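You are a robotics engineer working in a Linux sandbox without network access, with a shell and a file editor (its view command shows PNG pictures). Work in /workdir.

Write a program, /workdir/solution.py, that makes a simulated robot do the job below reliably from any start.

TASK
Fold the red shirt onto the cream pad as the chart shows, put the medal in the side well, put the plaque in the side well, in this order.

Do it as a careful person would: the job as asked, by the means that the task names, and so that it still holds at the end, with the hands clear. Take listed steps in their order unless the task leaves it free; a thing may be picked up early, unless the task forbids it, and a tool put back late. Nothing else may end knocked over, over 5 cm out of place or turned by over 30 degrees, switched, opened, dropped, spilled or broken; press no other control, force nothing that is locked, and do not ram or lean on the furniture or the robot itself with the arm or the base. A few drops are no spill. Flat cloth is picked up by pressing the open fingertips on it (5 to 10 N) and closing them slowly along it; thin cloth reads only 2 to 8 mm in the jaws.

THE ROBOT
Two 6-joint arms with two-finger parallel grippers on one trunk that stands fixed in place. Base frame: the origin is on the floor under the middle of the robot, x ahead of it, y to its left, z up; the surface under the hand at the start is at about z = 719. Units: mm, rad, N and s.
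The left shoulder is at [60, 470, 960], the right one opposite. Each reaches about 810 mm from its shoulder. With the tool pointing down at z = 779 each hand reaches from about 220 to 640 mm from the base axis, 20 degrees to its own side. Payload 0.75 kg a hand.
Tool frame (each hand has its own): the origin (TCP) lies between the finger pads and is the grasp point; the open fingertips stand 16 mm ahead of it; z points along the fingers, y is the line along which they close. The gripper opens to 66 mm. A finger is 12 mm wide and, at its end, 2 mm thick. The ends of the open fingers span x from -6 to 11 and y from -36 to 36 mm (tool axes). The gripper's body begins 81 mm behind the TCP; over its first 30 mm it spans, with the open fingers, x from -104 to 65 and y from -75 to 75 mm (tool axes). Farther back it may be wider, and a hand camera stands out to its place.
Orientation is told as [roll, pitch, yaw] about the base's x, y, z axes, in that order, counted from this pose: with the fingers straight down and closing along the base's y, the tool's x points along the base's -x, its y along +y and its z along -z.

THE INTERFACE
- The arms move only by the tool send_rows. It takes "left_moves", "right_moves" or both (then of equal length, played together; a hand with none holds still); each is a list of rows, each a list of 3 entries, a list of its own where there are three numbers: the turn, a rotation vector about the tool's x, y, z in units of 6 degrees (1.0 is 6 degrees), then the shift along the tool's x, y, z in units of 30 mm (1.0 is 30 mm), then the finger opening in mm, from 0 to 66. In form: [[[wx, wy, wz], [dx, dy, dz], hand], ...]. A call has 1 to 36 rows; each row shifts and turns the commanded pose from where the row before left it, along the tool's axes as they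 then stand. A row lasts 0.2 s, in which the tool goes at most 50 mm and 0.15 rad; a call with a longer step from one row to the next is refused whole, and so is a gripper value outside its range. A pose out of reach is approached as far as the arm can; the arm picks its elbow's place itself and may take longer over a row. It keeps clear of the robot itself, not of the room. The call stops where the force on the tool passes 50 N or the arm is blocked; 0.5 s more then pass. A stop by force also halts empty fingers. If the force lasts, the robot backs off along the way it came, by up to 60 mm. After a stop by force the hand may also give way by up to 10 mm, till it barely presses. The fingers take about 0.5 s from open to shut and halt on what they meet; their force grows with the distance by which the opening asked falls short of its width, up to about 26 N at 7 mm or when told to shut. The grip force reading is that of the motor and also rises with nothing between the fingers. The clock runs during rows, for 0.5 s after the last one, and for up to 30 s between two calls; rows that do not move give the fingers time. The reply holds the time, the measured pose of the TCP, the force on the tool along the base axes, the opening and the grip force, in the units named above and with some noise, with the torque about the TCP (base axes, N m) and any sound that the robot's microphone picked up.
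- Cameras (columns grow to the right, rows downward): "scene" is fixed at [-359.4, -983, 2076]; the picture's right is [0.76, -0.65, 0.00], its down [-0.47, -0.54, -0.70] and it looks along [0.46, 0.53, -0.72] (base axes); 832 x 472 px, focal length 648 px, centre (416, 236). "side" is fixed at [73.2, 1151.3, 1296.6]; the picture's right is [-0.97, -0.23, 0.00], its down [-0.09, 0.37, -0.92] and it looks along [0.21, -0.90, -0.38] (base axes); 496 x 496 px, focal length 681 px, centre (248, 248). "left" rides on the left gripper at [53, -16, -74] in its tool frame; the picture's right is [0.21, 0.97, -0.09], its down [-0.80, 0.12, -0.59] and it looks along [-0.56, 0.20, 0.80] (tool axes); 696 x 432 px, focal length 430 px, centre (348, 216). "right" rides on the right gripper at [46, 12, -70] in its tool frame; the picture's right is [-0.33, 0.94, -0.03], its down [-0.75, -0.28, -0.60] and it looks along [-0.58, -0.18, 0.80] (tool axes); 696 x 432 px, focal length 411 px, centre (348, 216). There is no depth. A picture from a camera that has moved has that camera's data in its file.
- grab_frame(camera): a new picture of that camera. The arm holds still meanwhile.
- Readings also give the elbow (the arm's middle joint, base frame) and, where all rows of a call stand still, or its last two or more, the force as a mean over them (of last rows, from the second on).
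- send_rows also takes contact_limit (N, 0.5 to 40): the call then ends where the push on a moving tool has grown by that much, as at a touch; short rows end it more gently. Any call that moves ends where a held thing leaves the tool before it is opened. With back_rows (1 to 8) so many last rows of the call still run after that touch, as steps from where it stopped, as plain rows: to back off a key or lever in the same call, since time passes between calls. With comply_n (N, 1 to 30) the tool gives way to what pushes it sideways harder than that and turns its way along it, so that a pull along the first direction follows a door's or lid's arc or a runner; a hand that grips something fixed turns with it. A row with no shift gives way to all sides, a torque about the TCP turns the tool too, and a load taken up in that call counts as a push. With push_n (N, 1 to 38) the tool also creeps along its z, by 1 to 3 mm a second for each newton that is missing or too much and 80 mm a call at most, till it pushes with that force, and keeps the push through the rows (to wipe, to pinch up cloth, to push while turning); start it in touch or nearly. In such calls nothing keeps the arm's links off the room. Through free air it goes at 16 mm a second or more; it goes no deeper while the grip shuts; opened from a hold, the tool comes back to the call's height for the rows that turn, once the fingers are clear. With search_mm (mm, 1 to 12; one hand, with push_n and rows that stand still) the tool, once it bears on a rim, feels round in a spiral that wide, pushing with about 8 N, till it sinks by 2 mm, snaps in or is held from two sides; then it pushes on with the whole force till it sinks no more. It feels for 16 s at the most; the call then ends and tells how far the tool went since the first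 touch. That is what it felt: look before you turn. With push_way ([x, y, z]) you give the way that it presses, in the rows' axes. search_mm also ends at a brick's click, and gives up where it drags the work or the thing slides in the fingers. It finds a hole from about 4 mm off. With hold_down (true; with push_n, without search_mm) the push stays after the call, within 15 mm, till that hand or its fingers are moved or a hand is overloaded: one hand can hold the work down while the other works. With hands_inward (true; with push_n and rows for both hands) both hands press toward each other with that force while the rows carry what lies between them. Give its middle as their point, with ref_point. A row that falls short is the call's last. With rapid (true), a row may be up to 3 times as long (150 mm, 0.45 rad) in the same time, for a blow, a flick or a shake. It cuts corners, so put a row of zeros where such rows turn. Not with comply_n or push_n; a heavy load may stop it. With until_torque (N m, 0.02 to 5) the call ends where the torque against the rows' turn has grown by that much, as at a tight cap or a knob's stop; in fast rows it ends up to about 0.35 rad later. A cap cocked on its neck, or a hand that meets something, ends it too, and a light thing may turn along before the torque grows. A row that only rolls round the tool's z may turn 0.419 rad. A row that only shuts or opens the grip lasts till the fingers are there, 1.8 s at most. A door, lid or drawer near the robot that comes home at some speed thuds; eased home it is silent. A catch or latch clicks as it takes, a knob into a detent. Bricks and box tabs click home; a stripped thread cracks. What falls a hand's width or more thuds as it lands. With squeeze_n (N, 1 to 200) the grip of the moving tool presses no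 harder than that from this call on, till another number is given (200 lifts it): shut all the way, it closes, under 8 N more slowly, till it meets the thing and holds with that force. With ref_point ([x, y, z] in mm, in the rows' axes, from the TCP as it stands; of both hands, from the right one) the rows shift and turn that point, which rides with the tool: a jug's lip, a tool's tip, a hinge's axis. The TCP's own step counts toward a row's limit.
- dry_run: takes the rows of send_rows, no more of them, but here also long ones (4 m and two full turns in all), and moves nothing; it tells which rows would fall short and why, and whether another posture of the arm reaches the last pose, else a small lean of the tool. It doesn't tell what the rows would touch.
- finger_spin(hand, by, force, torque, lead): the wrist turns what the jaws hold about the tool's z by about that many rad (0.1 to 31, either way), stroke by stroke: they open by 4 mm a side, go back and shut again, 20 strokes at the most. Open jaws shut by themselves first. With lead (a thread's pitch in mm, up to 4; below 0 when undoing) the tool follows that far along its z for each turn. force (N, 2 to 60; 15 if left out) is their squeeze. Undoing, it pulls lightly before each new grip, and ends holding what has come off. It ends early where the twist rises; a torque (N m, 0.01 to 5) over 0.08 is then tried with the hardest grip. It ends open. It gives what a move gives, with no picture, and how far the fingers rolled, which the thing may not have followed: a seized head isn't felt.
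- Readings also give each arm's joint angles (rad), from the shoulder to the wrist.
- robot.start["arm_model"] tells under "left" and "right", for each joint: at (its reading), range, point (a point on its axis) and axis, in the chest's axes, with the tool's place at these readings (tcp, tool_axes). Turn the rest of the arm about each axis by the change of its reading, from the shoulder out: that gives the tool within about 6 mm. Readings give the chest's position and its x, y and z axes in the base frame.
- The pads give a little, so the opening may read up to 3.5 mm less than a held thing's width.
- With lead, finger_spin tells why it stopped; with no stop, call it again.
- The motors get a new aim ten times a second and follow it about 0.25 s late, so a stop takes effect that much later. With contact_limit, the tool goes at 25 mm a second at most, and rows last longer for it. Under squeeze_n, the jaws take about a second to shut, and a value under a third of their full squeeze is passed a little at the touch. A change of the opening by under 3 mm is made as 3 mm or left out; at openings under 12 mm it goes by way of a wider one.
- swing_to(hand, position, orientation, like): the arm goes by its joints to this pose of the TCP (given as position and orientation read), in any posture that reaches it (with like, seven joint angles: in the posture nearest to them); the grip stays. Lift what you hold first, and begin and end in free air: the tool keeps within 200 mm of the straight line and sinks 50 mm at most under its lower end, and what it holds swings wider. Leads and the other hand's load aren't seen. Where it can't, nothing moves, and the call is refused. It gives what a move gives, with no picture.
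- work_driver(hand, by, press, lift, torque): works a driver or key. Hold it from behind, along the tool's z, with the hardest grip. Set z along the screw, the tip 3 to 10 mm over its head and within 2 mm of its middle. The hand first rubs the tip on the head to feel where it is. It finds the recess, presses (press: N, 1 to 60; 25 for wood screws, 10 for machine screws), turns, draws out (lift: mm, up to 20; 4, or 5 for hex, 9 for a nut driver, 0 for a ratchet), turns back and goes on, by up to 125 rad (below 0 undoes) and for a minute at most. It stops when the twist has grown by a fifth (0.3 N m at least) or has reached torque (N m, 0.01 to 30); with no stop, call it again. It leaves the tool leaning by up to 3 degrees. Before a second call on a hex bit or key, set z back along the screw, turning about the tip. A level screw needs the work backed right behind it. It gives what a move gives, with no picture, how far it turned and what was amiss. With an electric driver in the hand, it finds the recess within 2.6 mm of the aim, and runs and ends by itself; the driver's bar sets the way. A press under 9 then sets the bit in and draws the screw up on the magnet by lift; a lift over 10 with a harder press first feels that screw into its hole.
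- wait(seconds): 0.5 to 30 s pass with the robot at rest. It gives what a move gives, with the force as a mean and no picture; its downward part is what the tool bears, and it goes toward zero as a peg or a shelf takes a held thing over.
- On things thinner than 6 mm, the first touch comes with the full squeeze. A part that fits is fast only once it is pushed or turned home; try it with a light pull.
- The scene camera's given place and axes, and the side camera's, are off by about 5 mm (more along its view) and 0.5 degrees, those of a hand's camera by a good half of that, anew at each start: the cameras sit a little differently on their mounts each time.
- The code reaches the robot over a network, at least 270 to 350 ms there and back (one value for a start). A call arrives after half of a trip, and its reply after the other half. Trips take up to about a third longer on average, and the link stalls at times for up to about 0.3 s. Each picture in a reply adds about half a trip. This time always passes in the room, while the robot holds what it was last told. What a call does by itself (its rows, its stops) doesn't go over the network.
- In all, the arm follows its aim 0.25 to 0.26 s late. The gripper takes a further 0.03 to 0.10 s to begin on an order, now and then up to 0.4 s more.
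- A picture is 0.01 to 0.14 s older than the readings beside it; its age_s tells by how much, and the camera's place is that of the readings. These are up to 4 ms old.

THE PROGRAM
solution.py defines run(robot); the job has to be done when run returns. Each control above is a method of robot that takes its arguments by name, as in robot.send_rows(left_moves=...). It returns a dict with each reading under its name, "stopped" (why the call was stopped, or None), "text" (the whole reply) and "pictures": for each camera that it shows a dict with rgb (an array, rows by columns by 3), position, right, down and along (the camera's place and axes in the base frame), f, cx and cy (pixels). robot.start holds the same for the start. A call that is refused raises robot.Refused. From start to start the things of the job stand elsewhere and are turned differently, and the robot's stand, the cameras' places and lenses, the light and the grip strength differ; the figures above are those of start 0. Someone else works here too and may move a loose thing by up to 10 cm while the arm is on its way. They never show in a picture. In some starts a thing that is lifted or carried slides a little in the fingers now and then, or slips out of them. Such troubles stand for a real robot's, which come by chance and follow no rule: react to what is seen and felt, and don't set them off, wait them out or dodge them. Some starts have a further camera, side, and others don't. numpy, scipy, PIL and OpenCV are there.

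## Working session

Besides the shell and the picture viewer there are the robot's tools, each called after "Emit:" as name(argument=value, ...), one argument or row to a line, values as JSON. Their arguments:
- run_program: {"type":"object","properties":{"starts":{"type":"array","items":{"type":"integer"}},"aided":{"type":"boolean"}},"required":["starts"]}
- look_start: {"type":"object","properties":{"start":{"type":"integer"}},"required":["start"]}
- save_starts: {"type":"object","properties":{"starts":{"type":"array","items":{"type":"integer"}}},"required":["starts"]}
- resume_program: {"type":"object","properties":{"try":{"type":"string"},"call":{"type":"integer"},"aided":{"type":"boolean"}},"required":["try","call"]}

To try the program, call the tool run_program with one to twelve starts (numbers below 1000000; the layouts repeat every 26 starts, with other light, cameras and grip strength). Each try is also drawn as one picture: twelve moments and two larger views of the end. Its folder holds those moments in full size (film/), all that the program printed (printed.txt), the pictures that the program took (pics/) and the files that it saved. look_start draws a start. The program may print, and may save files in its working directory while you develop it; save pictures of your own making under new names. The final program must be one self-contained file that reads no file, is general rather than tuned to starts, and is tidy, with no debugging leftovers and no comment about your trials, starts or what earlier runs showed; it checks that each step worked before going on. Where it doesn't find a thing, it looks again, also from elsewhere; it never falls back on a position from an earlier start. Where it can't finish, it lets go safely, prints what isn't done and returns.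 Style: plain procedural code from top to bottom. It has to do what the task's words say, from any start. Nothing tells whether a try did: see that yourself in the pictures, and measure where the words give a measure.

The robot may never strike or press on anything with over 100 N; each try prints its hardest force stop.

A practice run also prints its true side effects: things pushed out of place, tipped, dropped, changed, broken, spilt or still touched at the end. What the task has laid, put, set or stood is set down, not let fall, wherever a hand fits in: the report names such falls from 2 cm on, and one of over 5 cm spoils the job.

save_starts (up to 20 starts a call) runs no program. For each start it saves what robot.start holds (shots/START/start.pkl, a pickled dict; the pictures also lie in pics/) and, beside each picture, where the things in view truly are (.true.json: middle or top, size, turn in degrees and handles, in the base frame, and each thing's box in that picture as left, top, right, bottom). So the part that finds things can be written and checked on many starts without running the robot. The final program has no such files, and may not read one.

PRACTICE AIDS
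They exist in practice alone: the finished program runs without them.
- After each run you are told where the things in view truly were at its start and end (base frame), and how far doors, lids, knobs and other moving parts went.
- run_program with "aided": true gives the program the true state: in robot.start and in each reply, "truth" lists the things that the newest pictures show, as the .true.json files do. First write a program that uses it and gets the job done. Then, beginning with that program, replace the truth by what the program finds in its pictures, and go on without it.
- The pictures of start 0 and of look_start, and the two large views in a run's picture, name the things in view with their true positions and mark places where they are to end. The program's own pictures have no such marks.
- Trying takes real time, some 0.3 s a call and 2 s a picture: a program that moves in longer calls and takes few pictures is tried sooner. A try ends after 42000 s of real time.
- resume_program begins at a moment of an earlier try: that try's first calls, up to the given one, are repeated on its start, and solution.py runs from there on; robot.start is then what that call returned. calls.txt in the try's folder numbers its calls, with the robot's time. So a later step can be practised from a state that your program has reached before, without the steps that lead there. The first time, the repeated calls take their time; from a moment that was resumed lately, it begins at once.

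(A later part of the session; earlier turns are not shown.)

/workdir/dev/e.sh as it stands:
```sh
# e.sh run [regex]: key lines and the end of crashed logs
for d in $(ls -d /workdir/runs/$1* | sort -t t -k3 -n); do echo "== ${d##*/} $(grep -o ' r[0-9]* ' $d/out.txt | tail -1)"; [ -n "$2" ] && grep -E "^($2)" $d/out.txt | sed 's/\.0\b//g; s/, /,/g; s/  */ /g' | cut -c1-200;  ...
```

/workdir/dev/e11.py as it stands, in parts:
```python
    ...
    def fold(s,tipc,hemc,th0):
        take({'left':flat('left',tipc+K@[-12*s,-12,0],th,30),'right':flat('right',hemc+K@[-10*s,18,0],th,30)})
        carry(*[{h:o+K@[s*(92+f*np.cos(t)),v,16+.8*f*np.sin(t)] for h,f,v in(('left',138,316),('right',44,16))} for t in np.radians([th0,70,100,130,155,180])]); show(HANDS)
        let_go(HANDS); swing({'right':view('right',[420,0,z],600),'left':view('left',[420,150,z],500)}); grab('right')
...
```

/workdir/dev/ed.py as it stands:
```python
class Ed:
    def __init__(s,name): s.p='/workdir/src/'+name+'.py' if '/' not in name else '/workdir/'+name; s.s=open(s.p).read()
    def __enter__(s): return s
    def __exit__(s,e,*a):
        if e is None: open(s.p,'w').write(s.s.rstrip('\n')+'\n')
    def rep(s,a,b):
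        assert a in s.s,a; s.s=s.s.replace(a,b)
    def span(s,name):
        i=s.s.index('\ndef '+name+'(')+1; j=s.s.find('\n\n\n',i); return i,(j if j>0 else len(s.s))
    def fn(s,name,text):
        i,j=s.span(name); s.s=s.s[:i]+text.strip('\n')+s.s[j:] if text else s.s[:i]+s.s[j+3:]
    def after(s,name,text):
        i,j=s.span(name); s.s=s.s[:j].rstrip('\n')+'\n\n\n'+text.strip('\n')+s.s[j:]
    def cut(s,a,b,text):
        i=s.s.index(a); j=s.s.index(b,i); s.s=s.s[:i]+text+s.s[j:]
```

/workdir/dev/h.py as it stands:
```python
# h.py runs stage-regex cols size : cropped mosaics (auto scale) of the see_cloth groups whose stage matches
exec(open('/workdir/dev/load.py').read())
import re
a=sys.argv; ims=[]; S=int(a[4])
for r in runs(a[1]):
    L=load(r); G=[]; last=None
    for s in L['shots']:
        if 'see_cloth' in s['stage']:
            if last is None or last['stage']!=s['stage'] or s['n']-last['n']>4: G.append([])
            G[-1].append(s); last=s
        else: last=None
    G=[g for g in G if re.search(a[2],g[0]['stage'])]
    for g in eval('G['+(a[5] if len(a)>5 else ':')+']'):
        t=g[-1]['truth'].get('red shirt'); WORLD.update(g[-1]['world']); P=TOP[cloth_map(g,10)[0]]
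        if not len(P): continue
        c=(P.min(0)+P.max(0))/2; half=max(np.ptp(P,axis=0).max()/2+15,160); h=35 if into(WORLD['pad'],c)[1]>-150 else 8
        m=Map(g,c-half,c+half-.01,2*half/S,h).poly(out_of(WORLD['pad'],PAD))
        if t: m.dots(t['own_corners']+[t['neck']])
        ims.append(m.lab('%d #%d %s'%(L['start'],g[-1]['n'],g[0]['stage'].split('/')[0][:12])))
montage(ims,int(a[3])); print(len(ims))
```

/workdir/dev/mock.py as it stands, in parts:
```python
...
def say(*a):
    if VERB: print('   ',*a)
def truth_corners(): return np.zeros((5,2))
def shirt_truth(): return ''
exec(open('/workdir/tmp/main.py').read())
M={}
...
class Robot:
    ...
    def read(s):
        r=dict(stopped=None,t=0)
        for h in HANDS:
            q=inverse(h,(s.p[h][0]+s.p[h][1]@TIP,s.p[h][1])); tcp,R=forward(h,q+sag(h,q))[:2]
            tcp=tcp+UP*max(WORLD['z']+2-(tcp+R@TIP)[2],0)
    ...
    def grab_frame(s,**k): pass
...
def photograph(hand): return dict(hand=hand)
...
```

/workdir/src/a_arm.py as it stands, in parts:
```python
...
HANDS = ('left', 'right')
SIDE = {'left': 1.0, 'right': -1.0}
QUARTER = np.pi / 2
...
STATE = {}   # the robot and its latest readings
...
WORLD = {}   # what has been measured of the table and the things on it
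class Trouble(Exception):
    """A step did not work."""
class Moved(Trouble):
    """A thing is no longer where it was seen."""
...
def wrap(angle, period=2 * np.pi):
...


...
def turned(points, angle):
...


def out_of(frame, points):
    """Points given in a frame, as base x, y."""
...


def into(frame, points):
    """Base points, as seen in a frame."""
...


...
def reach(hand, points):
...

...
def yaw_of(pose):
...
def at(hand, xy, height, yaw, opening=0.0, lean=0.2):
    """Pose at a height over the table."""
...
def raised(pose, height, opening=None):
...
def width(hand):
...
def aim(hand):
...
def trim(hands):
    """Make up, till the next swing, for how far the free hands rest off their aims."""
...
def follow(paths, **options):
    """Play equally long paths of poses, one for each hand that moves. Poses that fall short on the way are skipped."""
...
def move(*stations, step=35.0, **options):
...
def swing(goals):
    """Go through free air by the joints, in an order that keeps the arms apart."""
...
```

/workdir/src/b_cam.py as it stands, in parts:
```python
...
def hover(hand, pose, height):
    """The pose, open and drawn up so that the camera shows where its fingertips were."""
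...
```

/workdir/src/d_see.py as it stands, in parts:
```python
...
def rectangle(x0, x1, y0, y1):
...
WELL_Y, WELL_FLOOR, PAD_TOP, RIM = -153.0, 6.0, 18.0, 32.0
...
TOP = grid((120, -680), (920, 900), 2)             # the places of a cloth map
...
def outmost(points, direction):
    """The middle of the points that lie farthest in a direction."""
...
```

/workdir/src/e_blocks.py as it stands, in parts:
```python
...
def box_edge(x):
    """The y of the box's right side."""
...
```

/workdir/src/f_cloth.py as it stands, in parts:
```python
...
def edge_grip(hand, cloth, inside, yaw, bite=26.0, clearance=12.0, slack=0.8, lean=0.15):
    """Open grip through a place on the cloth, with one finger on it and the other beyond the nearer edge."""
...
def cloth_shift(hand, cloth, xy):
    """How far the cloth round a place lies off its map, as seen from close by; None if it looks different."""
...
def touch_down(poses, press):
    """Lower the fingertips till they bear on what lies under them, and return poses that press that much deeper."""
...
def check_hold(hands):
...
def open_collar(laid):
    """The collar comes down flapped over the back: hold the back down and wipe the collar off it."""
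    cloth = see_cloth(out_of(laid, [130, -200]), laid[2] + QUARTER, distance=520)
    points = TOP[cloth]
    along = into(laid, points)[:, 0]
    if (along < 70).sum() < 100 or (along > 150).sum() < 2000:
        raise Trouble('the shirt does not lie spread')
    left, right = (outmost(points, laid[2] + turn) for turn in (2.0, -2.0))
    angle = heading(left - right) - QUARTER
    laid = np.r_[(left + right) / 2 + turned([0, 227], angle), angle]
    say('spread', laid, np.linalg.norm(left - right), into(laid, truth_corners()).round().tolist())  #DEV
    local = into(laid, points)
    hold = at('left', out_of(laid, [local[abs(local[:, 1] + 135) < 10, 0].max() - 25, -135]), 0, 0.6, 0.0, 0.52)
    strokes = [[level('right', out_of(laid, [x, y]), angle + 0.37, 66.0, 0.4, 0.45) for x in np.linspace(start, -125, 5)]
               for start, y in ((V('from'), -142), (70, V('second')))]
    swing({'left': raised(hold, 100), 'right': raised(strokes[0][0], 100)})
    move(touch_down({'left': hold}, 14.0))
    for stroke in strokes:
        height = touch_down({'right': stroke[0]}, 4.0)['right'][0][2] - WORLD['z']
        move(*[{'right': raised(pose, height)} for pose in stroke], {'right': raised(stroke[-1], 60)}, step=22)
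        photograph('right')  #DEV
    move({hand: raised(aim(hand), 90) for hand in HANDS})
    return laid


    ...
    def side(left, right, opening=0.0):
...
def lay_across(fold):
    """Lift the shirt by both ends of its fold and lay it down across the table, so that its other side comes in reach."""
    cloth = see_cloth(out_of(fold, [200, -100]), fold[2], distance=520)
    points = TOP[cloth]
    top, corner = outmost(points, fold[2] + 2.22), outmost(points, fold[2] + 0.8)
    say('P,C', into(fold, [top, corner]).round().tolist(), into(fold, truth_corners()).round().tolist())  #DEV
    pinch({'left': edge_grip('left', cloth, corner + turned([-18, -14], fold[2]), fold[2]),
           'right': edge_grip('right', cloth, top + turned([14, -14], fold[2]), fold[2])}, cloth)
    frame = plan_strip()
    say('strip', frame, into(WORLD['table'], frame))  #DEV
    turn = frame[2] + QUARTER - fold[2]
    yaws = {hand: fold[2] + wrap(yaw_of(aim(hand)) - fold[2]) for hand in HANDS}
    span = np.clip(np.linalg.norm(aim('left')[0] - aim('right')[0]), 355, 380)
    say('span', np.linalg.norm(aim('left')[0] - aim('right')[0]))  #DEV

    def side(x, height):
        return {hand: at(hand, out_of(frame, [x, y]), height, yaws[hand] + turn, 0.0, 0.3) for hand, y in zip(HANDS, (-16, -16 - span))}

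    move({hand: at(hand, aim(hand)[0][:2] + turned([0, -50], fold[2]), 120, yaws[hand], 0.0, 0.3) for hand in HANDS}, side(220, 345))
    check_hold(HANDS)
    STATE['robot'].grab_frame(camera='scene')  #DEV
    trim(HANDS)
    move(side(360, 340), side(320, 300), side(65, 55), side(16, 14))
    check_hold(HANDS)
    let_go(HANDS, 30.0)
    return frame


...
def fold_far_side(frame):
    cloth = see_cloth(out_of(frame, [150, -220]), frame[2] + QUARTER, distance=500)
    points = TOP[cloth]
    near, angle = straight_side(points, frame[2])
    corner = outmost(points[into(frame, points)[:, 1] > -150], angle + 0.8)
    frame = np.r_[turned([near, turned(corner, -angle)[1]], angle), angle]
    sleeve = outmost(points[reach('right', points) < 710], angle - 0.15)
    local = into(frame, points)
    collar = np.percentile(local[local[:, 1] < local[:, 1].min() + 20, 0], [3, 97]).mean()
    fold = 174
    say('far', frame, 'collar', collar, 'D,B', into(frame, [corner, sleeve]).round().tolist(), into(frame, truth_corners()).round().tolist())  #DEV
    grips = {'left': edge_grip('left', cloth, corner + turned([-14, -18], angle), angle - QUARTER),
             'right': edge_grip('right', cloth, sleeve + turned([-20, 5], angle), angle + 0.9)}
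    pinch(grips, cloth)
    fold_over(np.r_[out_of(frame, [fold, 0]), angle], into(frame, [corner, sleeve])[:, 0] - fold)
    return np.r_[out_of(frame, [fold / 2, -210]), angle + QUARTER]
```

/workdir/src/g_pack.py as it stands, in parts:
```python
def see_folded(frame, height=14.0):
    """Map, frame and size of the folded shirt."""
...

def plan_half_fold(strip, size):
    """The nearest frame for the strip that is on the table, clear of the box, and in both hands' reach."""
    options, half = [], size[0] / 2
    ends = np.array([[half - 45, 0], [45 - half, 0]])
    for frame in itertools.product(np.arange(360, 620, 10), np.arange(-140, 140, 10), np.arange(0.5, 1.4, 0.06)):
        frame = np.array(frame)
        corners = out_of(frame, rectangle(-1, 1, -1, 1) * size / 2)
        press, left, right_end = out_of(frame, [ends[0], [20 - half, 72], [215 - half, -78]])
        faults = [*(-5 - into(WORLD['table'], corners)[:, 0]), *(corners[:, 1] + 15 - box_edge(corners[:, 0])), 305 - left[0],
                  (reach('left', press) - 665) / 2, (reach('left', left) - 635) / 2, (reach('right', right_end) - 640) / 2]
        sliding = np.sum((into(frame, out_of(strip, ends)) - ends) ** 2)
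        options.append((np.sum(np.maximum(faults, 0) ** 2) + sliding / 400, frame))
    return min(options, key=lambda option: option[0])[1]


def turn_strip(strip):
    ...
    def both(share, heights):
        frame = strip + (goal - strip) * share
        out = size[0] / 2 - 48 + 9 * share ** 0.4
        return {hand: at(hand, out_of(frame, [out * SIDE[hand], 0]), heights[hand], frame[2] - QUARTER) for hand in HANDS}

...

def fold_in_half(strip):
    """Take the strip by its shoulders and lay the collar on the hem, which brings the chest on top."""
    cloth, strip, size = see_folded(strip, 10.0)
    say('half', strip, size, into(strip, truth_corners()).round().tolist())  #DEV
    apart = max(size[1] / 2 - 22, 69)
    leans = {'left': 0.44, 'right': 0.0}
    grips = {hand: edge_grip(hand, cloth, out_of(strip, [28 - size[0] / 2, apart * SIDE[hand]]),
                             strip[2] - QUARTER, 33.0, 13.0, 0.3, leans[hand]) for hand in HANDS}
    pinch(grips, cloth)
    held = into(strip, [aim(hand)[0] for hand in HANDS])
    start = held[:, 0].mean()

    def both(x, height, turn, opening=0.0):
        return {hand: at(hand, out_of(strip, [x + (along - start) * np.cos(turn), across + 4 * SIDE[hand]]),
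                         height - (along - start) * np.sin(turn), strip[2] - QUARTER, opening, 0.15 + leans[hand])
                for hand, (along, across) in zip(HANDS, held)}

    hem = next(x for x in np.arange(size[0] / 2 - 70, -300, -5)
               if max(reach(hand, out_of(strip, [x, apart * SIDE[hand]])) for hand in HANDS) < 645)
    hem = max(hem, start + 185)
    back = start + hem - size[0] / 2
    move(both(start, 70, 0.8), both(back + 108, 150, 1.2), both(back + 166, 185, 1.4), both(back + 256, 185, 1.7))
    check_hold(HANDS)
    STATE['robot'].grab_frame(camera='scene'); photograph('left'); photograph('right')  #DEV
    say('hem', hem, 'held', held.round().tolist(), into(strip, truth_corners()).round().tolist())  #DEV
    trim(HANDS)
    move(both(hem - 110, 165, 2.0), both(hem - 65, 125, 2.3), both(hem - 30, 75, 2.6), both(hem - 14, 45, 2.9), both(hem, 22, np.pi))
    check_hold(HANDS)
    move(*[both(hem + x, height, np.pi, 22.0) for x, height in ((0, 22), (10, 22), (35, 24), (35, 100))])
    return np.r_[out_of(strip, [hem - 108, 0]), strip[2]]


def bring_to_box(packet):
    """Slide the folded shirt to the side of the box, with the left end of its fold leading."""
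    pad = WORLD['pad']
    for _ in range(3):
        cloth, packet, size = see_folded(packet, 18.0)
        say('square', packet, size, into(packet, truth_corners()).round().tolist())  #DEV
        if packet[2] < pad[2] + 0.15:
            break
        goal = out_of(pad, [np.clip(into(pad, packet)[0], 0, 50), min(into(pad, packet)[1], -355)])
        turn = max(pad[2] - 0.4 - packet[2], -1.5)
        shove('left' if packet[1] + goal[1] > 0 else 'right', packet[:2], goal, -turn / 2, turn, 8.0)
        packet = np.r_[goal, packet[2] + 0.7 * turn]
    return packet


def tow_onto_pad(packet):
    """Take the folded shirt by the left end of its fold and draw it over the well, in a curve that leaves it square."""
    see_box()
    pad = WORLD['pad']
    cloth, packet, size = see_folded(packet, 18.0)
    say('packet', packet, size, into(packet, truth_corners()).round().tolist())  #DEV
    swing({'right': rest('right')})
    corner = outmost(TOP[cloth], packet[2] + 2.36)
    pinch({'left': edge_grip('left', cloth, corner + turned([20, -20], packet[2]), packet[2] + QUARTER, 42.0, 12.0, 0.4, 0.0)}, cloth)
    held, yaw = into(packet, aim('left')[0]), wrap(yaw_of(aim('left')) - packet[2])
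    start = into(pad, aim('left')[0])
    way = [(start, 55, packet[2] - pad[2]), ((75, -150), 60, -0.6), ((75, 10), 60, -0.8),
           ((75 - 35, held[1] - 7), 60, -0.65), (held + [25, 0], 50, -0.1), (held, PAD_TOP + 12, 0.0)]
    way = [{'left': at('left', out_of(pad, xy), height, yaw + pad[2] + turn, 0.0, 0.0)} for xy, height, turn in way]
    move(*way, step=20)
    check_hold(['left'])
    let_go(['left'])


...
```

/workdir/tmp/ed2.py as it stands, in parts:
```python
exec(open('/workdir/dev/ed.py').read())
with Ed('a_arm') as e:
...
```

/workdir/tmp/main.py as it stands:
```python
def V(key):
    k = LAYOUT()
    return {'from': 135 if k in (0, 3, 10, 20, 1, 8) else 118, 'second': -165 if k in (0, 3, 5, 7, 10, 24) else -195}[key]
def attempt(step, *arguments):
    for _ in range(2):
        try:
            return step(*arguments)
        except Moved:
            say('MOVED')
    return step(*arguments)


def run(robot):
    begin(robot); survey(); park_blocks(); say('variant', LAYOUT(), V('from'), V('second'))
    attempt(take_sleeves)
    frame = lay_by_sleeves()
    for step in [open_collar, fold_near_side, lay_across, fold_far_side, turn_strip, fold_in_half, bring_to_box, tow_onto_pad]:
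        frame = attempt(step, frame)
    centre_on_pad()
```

View /workdir/tmp/m.png

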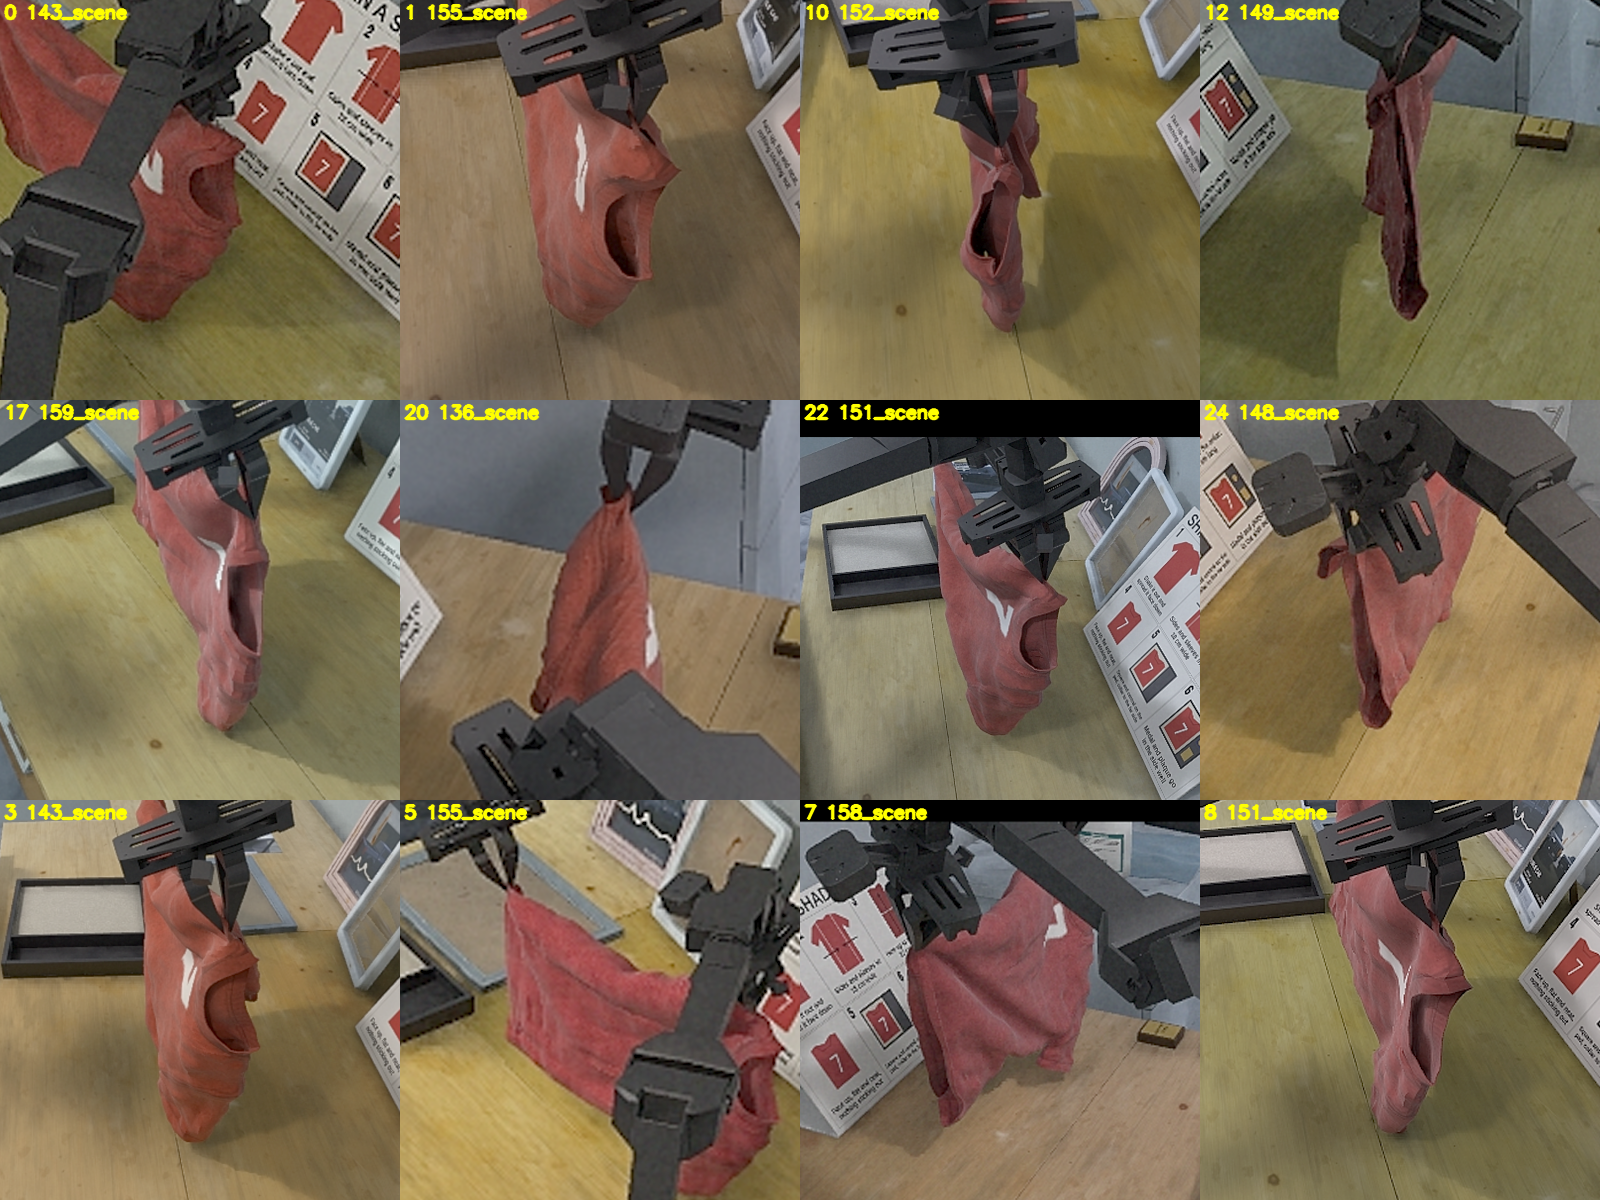

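```bash
cd /workdir && R=047_start5,047_start8,047_start10,047_start12,047_start17,047_start24; python3 dev/h.py $R 'turn_strip|fold_in|tow|centre' 4 330; for s in 5 8 10 12 17 24; do echo "== $s"; grep -E '^(far|half|hem|square|onpad)|fold_in_half/pinch \||tow_onto_pad/pinch \|' runs/047_start$s/out.txt | sed 's/\.0\b//g; s/, /,/g; s/  */ /g' | cut -c1-190; done
```

```text
24
== 5
far [291.46 126.52 0.01] collar 97.57616734673994 D,B [[235,0],[322,-301]] [[52,-9],[238,-6],[288,-323],[126,-351],[99,-427]]
half [469.33 -3.98 1.01] [424.28 172.2 ] [[209,29],[209,-16],[-125,60],[-139,-22],[-216,-4]]
#170 t321 r1110 fold_in_half/pinch | l [ 312 -145 5] e[ 4 -7 6] F[ 0 -3 6] w2.5 | r [ 428 -213 4] e[5 4 7] F[-1 -1 10] w2.7 
hem 7.137667446093019 held [[-199,65],[-204,-75]] [[25,55],[27,7],[-124,-101],[-103,6],[-157,-5]]
square [426.2 -56.13 1.04] [206.32 190.88] [[95,43],[96,-1],[1,-88],[34,5],[101,-14]]
square [431.05 -53.57 -0.25] [206.07 191.02] [[96,40],[96,-7],[-0,-96],[34,2],[101,-18]]
#201 t377 r1365 tow_onto_pad/pinch | l [374 45 5] e[ 5 -6 6] F[ 2 -2 5] w6 
onpad [ -3.73 -12.18] 3.81666561775622e-14 [207.45 202.1 ] [[98,32],[98,-20],[2,-120],[35,-18],[98,-21]]
== 8
far [304.88 116.23 -0.01] collar 105.80598752330732 D,B [[223,0],[337,-306]] [[56,0],[228,-1],[325,-313],[130,-344],[104,-422]]
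half [473.11 -8.05 1. ] [424.44 166.4 ] [[217,31],[216,-30],[-113,64],[-125,-14],[-209,-14]]
#163 t312 r1224 fold_in_half/pinch | l [ 318 -139 9] e[ 3 -6 8] F[-1 3 1] w1.7 | r [ 427 -224 4] e[6 3 7] F[-2 0 10] w0 
#167 t318 r1298 fold_in_half/pinch | r [ 429 -222 4] e[8 5 8] F[ 0 -1 13] w3.1 
hem 7.217769149581386 held [[-191,65],[-212,-75]] [[46,23],[42,-35],[-119,46],[-156,-4],[-157,-19]]
square [441.92 -60.72 1.06] [205.75 180.81] [[109,18],[102,-35],[32,32],[-49,-0],[95,-17]]
square [441.54 -57.69 -0.22] [205.21 179.88] [[107,22],[100,-26],[31,35],[-50,2],[93,-12]]
#196 t370 r1549 tow_onto_pad/pinch | l [371 42 5] e[2 0 6] F[-3 4 2] w2.9 
onpad [ 0.16 -18.32] -8.021409131831494 [212.87 205.5 ] [[105,-12],[101,-61],[35,17],[-45,-14],[88,-10]]
== 10
far [340. 146.55 0. ] collar 97.99999999999986 D,B [[237,-0],[341,-335]] [[43,3],[238,-3],[335,-345],[115,-346],[79,-419]]
half [484.01 -25.2 0.92] [420.44 167.43] [[209,36],[204,-22],[-137,67],[-135,-7],[-213,-4]]
#165 t312 r1182 fold_in_half/pinch | l [ 321 -141 7] e[ 4 -6 7] F[-1 1 3] w2.4 | r [ 425 -227 3] e[8 4 7] F[0 0 9] w3.3 
hem 15.220669133043486 held [[-189,66],[-205,-72]] [[38,36],[36,-22],[-122,32],[-89,46],[-143,-11]]
square [444.77 -65.08 1.03] [204.75 184.19] [[98,18],[90,-37],[44,-3],[-8,33],[101,-15]]
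square [562.11 -1.81 0.43] [200.63 186.4 ] [[94,23],[91,-35],[42,-2],[-11,32],[100,-12]]
#195 t364 r1450 tow_onto_pad/pinch | l [456 16 10] e[ 2 -4 7] F[ 1 -1 2] w5.7 
onpad [ 0.44 -2.59] 0.5729577951308619 [201.89 200.02] [[98,8],[97,-55],[46,-20],[-9,25],[92,-5]]
== 12
far [301.01 104.36 -0.03] collar 102.37674020223933 D,B [[238,-0],[348,-323]] [[37,19],[238,9],[343,-323],[138,-319],[90,-408]]
half [457.73 -6.58 1.05] [421.19 173. ] [[223,53],[206,-24],[-115,72],[-109,-13],[-203,-1]]
#159 t296 r1161 fold_in_half/pinch | l [ 306 -150 9] e[ 3 -7 7] F[ 0 -1 1] w1.9 | r [ 421 -218 3] e[3 2 6] F[-2 0 10] w3.2 
hem 15.596264214570454 held [[-194,66],[-205,-72]] [[57,33],[40,-44],[-81,-19],[-134,-1],[-141,0]]
square [442.02 -55.85 1.1 ] [206.44 187.01] [[110,37],[89,-31],[21,-2],[-53,17],[101,10]]
square [443.18 -55.5 -0.27] [206.21 188.32] [[104,44],[83,-28],[14,0],[-59,16],[95,14]]
#193 t352 r1446 tow_onto_pad/pinch | l [380 40 6] e[ 5 -3 7] F[0 1 4] w5.4 
onpad [ -4.39 -20.11] -4.010704565915728 [210.77 209.26] [[93,11],[76,-82],[8,-36],[-70,-2],[79,6]]
== 17
far [361.88 151.03 0.06] collar 100.85592895723133 D,B [[218,-0],[326,-350]] [[36,-15],[221,-4],[330,-329],[140,-360],[106,-431]]
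half [520.81 -12.42 0.89] [424.88 159.65] [[213,30],[222,-24],[-135,29],[-136,-57],[-211,-22]]
#165 t307 r1204 fold_in_half/pinch | l [ 351 -124 8] e[ 4 -6 6] F[-1 1 1] w3.2 | r [ 443 -221 4] e[4 4 7] F[-1 0 9] w2 
hem -17.561985950528026 held [[-191,69],[-217,-70]] [[12,32],[21,-21],[-135,-53],[-180,-53],[-181,-25]]
square [460.87 -80.99 0.92] [207.28 164.74] [[105,26],[112,-23],[-31,-53],[32,-49],[95,-18]]
square [522.44 -56.74 0.23] [203.13 162.92] [[106,29],[113,-20],[-29,-50],[35,-47],[97,-17]]
#194 t358 r1460 tow_onto_pad/pinch | l [428 -13 8] e[ 6 -2 7] F[ 3 -4 4] w6.5 
onpad [11.36 5.29] 1.7188733853925093 [208.62 173.89] [[113,39],[121,-15],[-18,-51],[48,-33],[103,3]]
== 24
far [350.49 131.74 -0.11] collar 99.56840094049124 D,B [[248,0],[351,-321]] [[48,6],[250,-3],[346,-327],[137,-323],[96,-412]]
half [504.88 -23.51 0.86] [422.62 172.73] [[214,44],[201,-18],[-119,67],[-114,-27],[-208,-5]]
#159 t288 r1131 fold_in_half/pinch | l [ 331 -134 8] e[ 4 -6 7] F[0 0 1] w2.3 | r [ 432 -225 4] e[8 4 6] F[-1 -1 8] w3.1 
hem 1.3111875696601487 held [[-196,66],[-209,-73]] [[28,56],[18,-9],[-94,-77],[-89,64],[-156,-11]]
square [453.43 -72.59 0.9 ] [200.27 177.6 ] [[103,44],[92,-14],[33,-39],[31,51],[96,-10]]
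square [526.89 -69.12 -0.01] [198.77 177.23] [[102,47],[90,-14],[32,-40],[31,56],[93,-13]]
#186 t338 r1435 tow_onto_pad/pinch | l [443 -6 9] e[ 4 -5 7] F[0 0 2] w7 
onpad [17.16 -6.96] 0.5729577951308619 [203.21 190.52] [[112,50],[109,-26],[49,-52],[41,54],[104,-2]]
```

View /workdir/tmp/m.png

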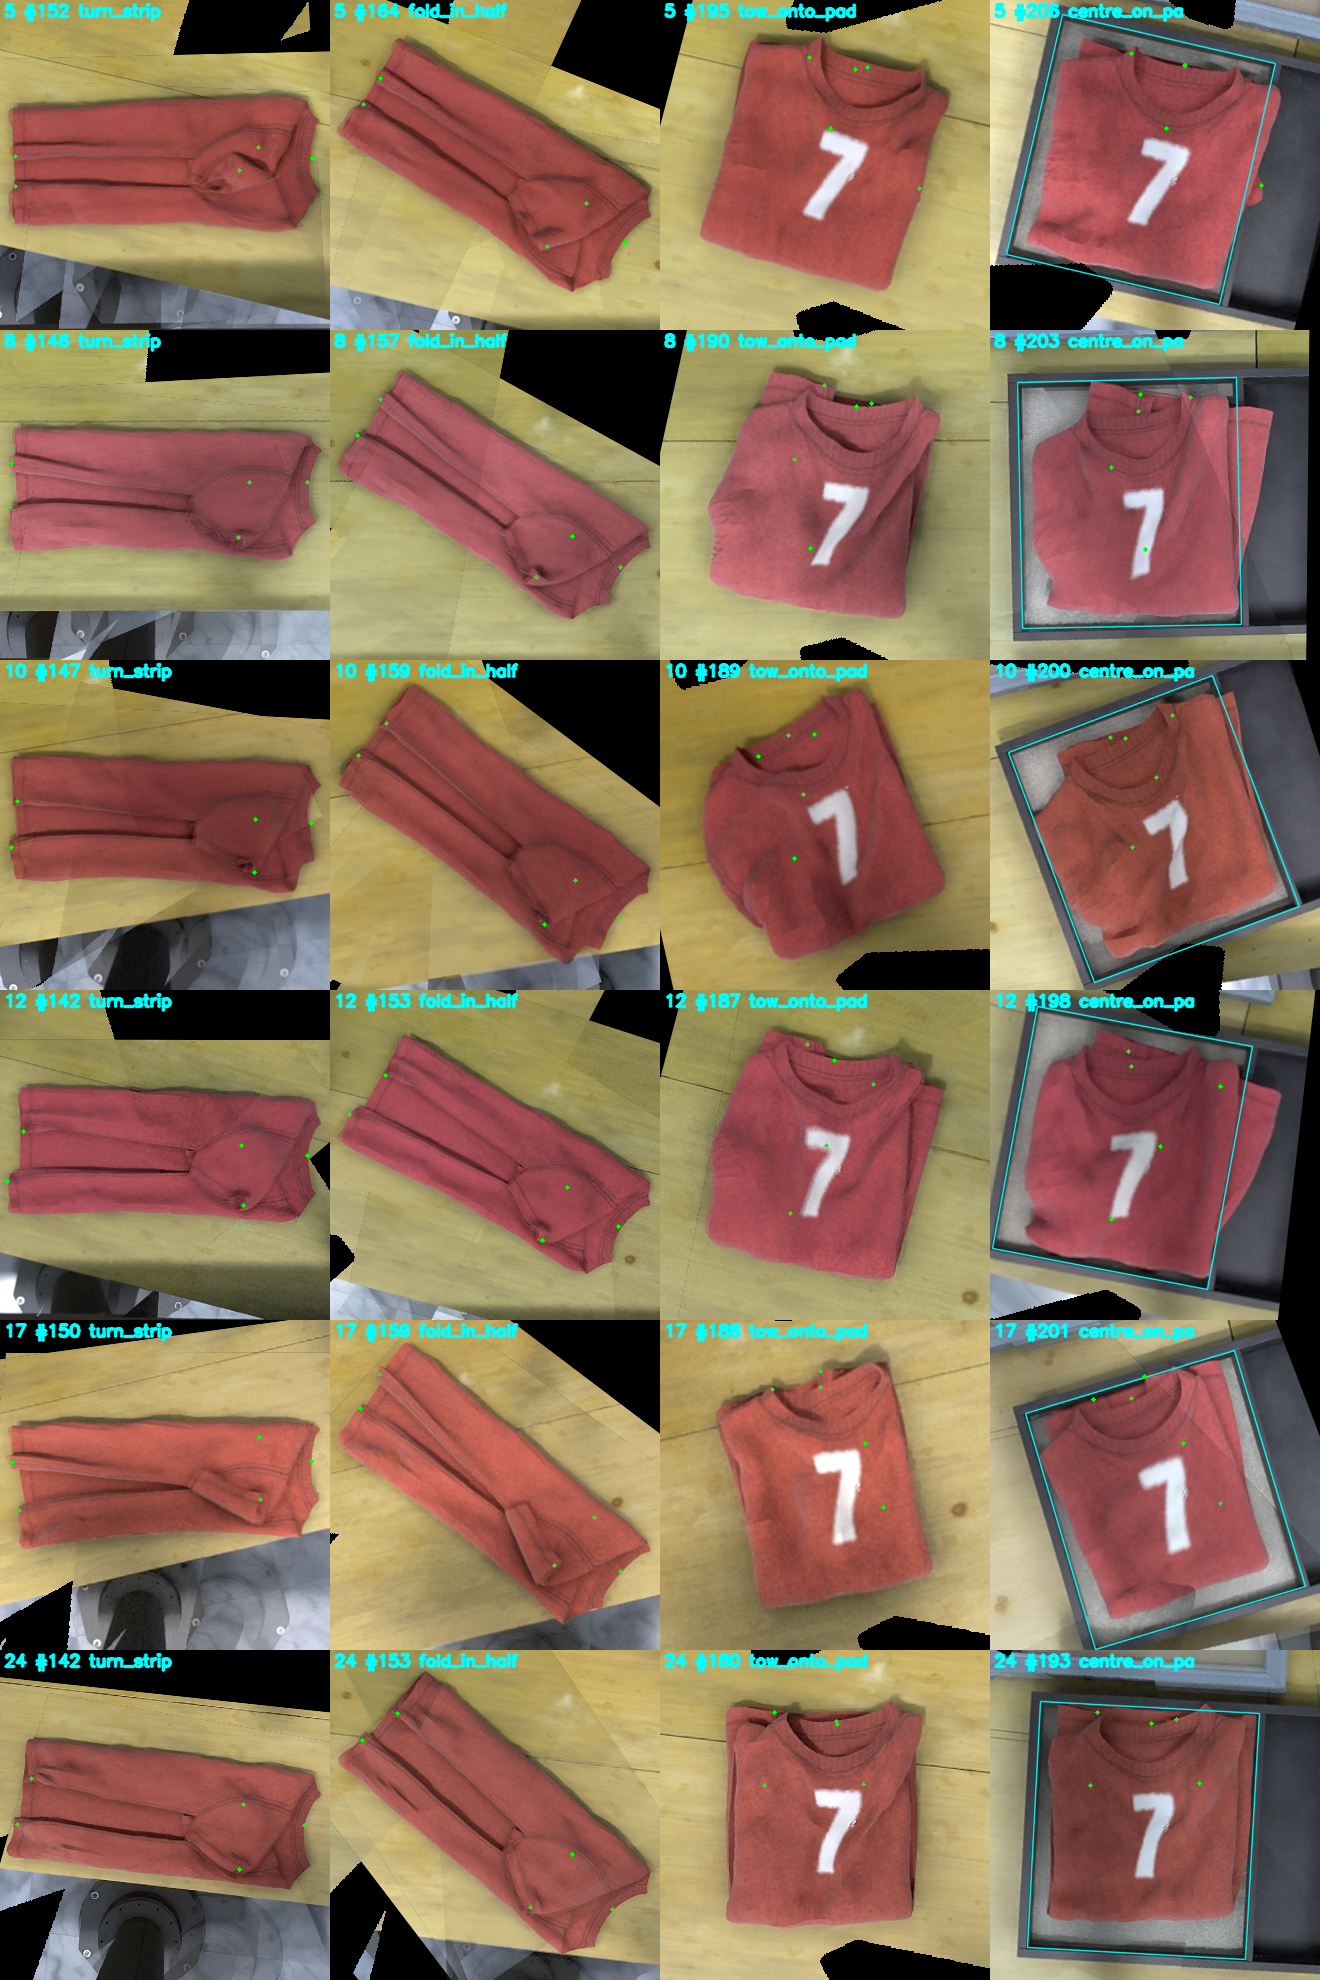

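```bash
cd /workdir && cp src/f_cloth.py tmp/f_cloth_v7.py && cp src/g_pack.py tmp/g_pack_v4.py && cat > tmp/ed1.py <<'EOF'
exec(open('/workdir/dev/ed.py').read())
with Ed('f_cloth') as e:
    e.fn('pinch','''
def pinch(grips, cloth=None, thickness=0.6):
    """Pinch the cloth with these hands, anew where a hand holds less than the thickness of all the layers.

    Given the cloth's map, the grips are first checked from close by.
    """
    hands = list(grips)
    swing({hand: hover(hand, grip, 115) for hand, grip in grips.items()})
    if cloth is not None:
        for hand, (point, R, opening) in grips.items():
            shift = cloth_shift(hand, cloth, point[:2])
            if shift is None:
                raise Moved('the shirt has moved')
            grips[hand] = point + [*shift, 0], R, opening
    for press in (6.5, 8.0, 9.0):
        pressed = touch_down(grips, press)
        follow({hand: [pose, pose, raised(pose, 0, 0.0)] for hand, pose in pressed.items()})
        grips = {hand: raised(grip, 0, min(grip[2] + 10, 66.0)) for hand, grip in grips.items() if width(hand) < thickness}
        if not grips or press == 9.0:
            break
        move(*[{hand: raised(grip, height) for hand, grip in grips.items()} for height in (6, 6, 10, 45)])
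    if min(width(hand) for hand in hands) < 0.6:
        raise Trouble('the shirt could not be pinched')
''')
    e.rep("for start, y in ((V('from'), -142), (70, V('second')))]","for start, y in ((135, -142), (70, -190))]")
    e.rep("""    pinch({'left': edge_grip('left', cloth, corner + turned([-18, -14], fold[2]), fold[2]),
           'right': edge_grip('right', cloth, top + turned([14, -14], fold[2]), fold[2])}, cloth)
""","""    top = top + turned([np.clip(-into(WORLD['table'], top)[0] / np.cos(fold[2] - WORLD['table'][2]), 0, 45), 0], fold[2])
    pinch({'left': edge_grip('left', cloth, corner + turned([-18, -14], fold[2]), fold[2], 40.0, 8.0),
           'right': edge_grip('right', cloth, top + turned([14, -14], fold[2]), fold[2])}, cloth, 2.8)
""")
    e.rep("span = np.clip(np.linalg.norm(aim('left')[0] - aim('right')[0]), 355, 380)","span = min(np.linalg.norm(aim('left')[0] - aim('right')[0]), 380)")
    e.rep("""  #DEV
    trim(HANDS)
    move(side(360""","""  #DEV
    move(side(360""")
    e.rep("    STATE['robot'].grab_frame(camera='scene')  #DEV\n","")
    e.rep("        photograph('right')  #DEV\n","")
    e.rep("sleeve = outmost(points[reach('right', points) < 710], angle - 0.15)","sleeve = outmost(points[into(frame, points)[:, 1] < -200], angle - 0.15)")
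    e.rep("fold = 174","fold = 178")
with Ed('g_pack') as e:
    e.fn('plan_half_fold','''
def fold_range(strip):
    """From where to where along the strip the two hands can carry its shoulders."""
    along = np.arange(-450, 250, 5.0)
    left, right = (out_of(strip, np.c_[along, np.full_like(along, 78 * SIDE[hand])]) for hand in HANDS)
    stretch = np.maximum(reach('left', left), reach('right', right))
    back = along[(stretch < 700) & (left[:, 0] > 228) & (into(WORLD['table'], left)[:, 0] > -130)]
    return back.min(initial=0), along[stretch < 650].max(initial=-200)


def plan_half_fold(strip, size):
    """The nearest frame for the strip that is on the table, clear of the box, and in both hands' reach."""
    options, half = [], size[0] / 2
    ends = np.array([[half - 50, 0], [50 - half, 0]])
    for frame in itertools.product(np.arange(420, 620, 10), np.arange(-140, 60, 10), np.arange(0.5, 1.2, 0.05)):
        frame = np.array(frame)
        corners = out_of(frame, rectangle(-1, 1, -1, 1) * size / 2)
        press, left = out_of(frame, [ends[0], [25 - half, 78]])
        faults = [*(-5 - into(WORLD['table'], corners)[:, 0]), *(corners[:, 1] + 15 - box_edge(corners[:, 0])), 300 - left[0],
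                  (reach('left', press) - 675) / 2, (reach('left', left) - 635) / 2, (345 - np.ptp(fold_range(frame))) / 3]
        sliding = np.sum((into(frame, out_of(strip, ends)) - ends) ** 2)
        options.append((np.sum(np.maximum(faults, 0) ** 2) + sliding / 1500, frame))
    return min(options, key=lambda option: option[0])[1]
''')
    e.rep("out = size[0] / 2 - 48 + 9","out = size[0] / 2 - 55 + 9")
    e.fn('fold_in_half','''
def fold_in_half(strip):
    """Take the strip by its shoulders, draw it near, and roll the collar over to the hem, which brings the chest on top."""
    cloth, strip, size = see_folded(strip, 10.0)
    say('half', strip, size, into(strip, truth_corners()).round().tolist())  #DEV
    local = into(strip, TOP[cloth])
    across = local[abs(local[:, 0] + size[0] / 2 - 40) < 10, 1]
    sides, leans = {'left': across.max() - 7, 'right': across.min() + 11}, {'left': 0.35, 'right': 0.0}
    pinch({hand: edge_grip(hand, cloth, out_of(strip, [45 - size[0] / 2, sides[hand]]), strip[2] - QUARTER, 36.0, 12.0, 0.3, leans[hand])
           for hand in HANDS}, cloth, V('thick'))
    held = into(strip, [aim(hand)[0] for hand in HANDS])
    start = held[:, 0].mean()

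    def both(x, height, turn, opening=0.0):
        return {hand: at(hand, out_of(strip, [x + (along - start) * np.cos(turn), y]), height - (along - start) * np.sin(turn),
                         strip[2] - QUARTER, opening, 0.15 + leans[hand]) for hand, (along, y) in zip(HANDS, held)}

    back, end = fold_range(strip)
    stroke = -2 * start - 2
    height = np.interp(stroke - (end - back), [32, 54, 72, 96], [85, 120, 150, 185])   # lifting draws the strip in as well
    back = end - stroke + np.interp(height, [85, 120, 150, 185], [32, 54, 72, 96])
    move(both(start, 45, 0.7), both(back, height, 1.0), both(back + 100, height, 1.7))
    check_hold(HANDS)
    STATE['robot'].grab_frame(camera='scene')  #DEV
    say('hem', end, 'back', back, 'height', height, 'held', held.round().tolist(), into(strip, truth_corners()).round().tolist())  #DEV
    move(both(end - 150, 90, 2.2), both(end - 50, 70, 2.6), both(end - 14, 42, 2.9), both(end, 22, np.pi))
    check_hold(HANDS)
    move(*[both(end + x, height, np.pi, 22.0) for x, height in ((0, 22), (10, 22), (35, 24), (35, 100))])
    return np.r_[out_of(strip, [end - 85, 0]), strip[2]]
''')
    e.rep("        if packet[2] < pad[2] + 0.15:\n","        if packet[2] < pad[2] + 0.15 or V('tow') < 0:\n")
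    e.cut("    corner = outmost(TOP[cloth], packet[2] + 2.36)","    move(*way, step=20)","""    m = V('tow')
    corner = outmost(TOP[cloth], packet[2] + QUARTER + 0.79 * m)
    inside = corner + turned([20, -20], packet[2]) if m > 0 else out_of(packet, size / 2 - [42, 30])
    pinch({'left': edge_grip('left', cloth, inside, packet[2] + QUARTER * (m > 0), 46.0, 10.0, 0.4, 0.0)}, cloth, 5.0)
    held, yaw = into(packet, aim('left')[0]) + [0, 6], wrap(yaw_of(aim('left')) - packet[2])
    start = into(pad, aim('left')[0])
    way = [(start, 55, packet[2] - pad[2]), ((75 * m, -150), 60, -0.6 * m), ((75 * m, 10), 60, -0.8 * m),
           ((held[0] + 125 * m, held[1] - 7), 60, -0.65 * m), (held + [25 * m, 0], 50, -0.1 * m), (held, PAD_TOP + 12, 0.0)]
    say('held', held, 'start', start)  #DEV
    way = [{'left': at('left', out_of(pad, xy), height, yaw + pad[2] + turn, 0.0, 0.0)} for xy, height, turn in way]
""")
    e.rep("    move(*way, step=20)\n","    move(*way[:3], step=20)\n    STATE['robot'].grab_frame(camera='scene'); say('mid', into(pad, truth_corners()).round().tolist())  #DEV\n    move(*way[3:], step=20)\n")
with Ed('tmp/main.py') as e:
    e.cut("    return {","def attempt","    return {'tow': 1 if k in (1, 5, 10, 22) else -1, 'thick': 2.8 if k in (0, 3, 5, 7, 10, 24) else 0.6}[key]\n")
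    e.rep("V('from'), V('second')","V('tow'), V('thick')")
EOF
python3 tmp/ed1.py && python3 dev/mock.py && python3 dev/mock.py 039 -v | grep -E 'hem|half|calls' | cut -c1-110
```

```text
0 calls 107 rows 703 {}
1 calls 124 rows 758 {}
2 calls 116 rows 744 {}
FAIL a place to grip is out of reach [('fold_in_half', 58), ('edge_grip', 11), ('level', 200)]
3 calls 88 rows 551 {}
5 calls 120 rows 762 {}
7 calls 117 rows 757 {}
10 calls 121 rows 795 {}
17 calls 115 rows 749 {'lay_by_sleeves short right': -22}
20 calls 108 rows 703 {'lay_by_sleeves short right': -48}
FAIL a place to grip is out of reach [('fold_in_half', 58), ('edge_grip', 11), ('level', 200)]
22 calls 88 rows 541 {}
FAIL a place to grip is out of reach [('attempt', 9), ('open_collar', 170), ('level', 200)]
24 calls 47 rows 263 {'lay_by_sleeves short right': -100}
25 calls 116 rows 730 {}
    half [500.  -40.    0.8] [415.9 186.8] [[-320.0, 387.0], [-320.0, 387.0], [-320.0, 387.0], [-320.0, 387.0]
    hem 25.0 back -310.0 height 124.84927196605251 held [[-197.0, 86.0], [-197.0, -83.0]] [[-320.0, 387.0], [-
0 calls 107 rows 703 {}
    half [500.  -40.    0.8] [415.9 186.8] [[-320.0, 387.0], [-320.0, 387.0], [-320.0, 387.0], [-320.0, 387.0]
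    hem 25.0 back -310.0 height 124.84927196605251 held [[-197.0, 86.0], [-197.0, -83.0]] [[-320.0, 387.0], [-
1 calls 124 rows 758 {}
    half [500.  -40.    0.8] [415.9 186.8] [[-320.0, 387.0], [-320.0, 387.0], [-320.0, 387.0], [-320.0, 387.0]
    hem 25.0 back -310.0 height 124.84927196605251 held [[-197.0, 86.0], [-197.0, -83.0]] [[-320.0, 387.0], [-
2 calls 116 rows 744 {}
    half [ 480.  -100.     0.7] [416.4 186.8] [[-303.0, 386.0], [-303.0, 386.0], [-303.0, 386.0], [-303.0, 386
FAIL a place to grip is out of reach [('fold_in_half', 58), ('edge_grip', 11), ('level', 200)]
3 calls 88 rows 551 {}
    half [500.  -40.    0.8] [415.9 186.8] [[-320.0, 387.0], [-320.0, 387.0], [-320.0, 387.0], [-320.0, 387.0]
    hem 25.0 back -310.0 height 124.84927196605251 held [[-197.0, 86.0], [-197.0, -83.0]] [[-320.0, 387.0], [-
5 calls 120 rows 762 {}
    half [500.  -40.    0.8] [415.9 186.8] [[-320.0, 387.0], [-320.0, 387.0], [-320.0, 387.0], [-320.0, 387.0]
    hem 25.0 back -310.0 height 124.84927196605251 held [[-197.0, 86.0], [-197.0, -83.0]] [[-320.0, 387.0], [-
7 calls 117 rows 757 {}
    half [500.  -20.    0.9] [417.1 187.5] [[-315.0, 389.0], [-315.0, 389.0], [-315.0, 389.0], [-315.0, 389.0]
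    hem 10.0 back -320.0 height 133.43468926893772 held [[-198.0, 88.0], [-197.0, -83.0]] [[-315.0, 389.0], [-
10 calls 121 rows 795 {}
    half [540.   30.    0.9] [417.1 187.5] [[-379.0, 386.0], [-379.0, 386.0], [-379.0, 386.0], [-379.0, 386.0]
    hem -55.0 back -380.0 height 141.76802260227126 held [[-198.0, 88.0], [-197.0, -83.0]] [[-379.0, 386.0], [
17 calls 115 rows 749 {'lay_by_sleeves short right': -22}
    half [490.  -50.    0.8] [415.9 186.8] [[-306.0, 386.0], [-306.0, 386.0], [-306.0, 386.0], [-306.0, 386.0]
    hem 40.0 back -295.0 height 124.84927196605231 held [[-197.0, 86.0], [-197.0, -83.0]] [[-306.0, 386.0], [-
20 calls 108 rows 703 {'lay_by_sleeves short right': -48}
    half [ 480.  -100.     0.7] [416.4 186.8] [[-303.0, 386.0], [-303.0, 386.0], [-303.0, 386.0], [-303.0, 386
FAIL a place to grip is out of reach [('fold_in_half', 58), ('edge_grip', 11), ('level', 200)]
22 calls 88 rows 541 {}
24 calls 47 rows 263 {'lay_by_sleeves short right': -100}
    half [490.  -50.    0.8] [415.9 186.8] [[-306.0, 386.0], [-306.0, 386.0], [-306.0, 386.0], [-306.0, 386.0]
    hem 40.0 back -295.0 height 124.84927196605231 held [[-197.0, 86.0], [-197.0, -83.0]] [[-306.0, 386.0], [-
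25 calls 116 rows 730 {}
```

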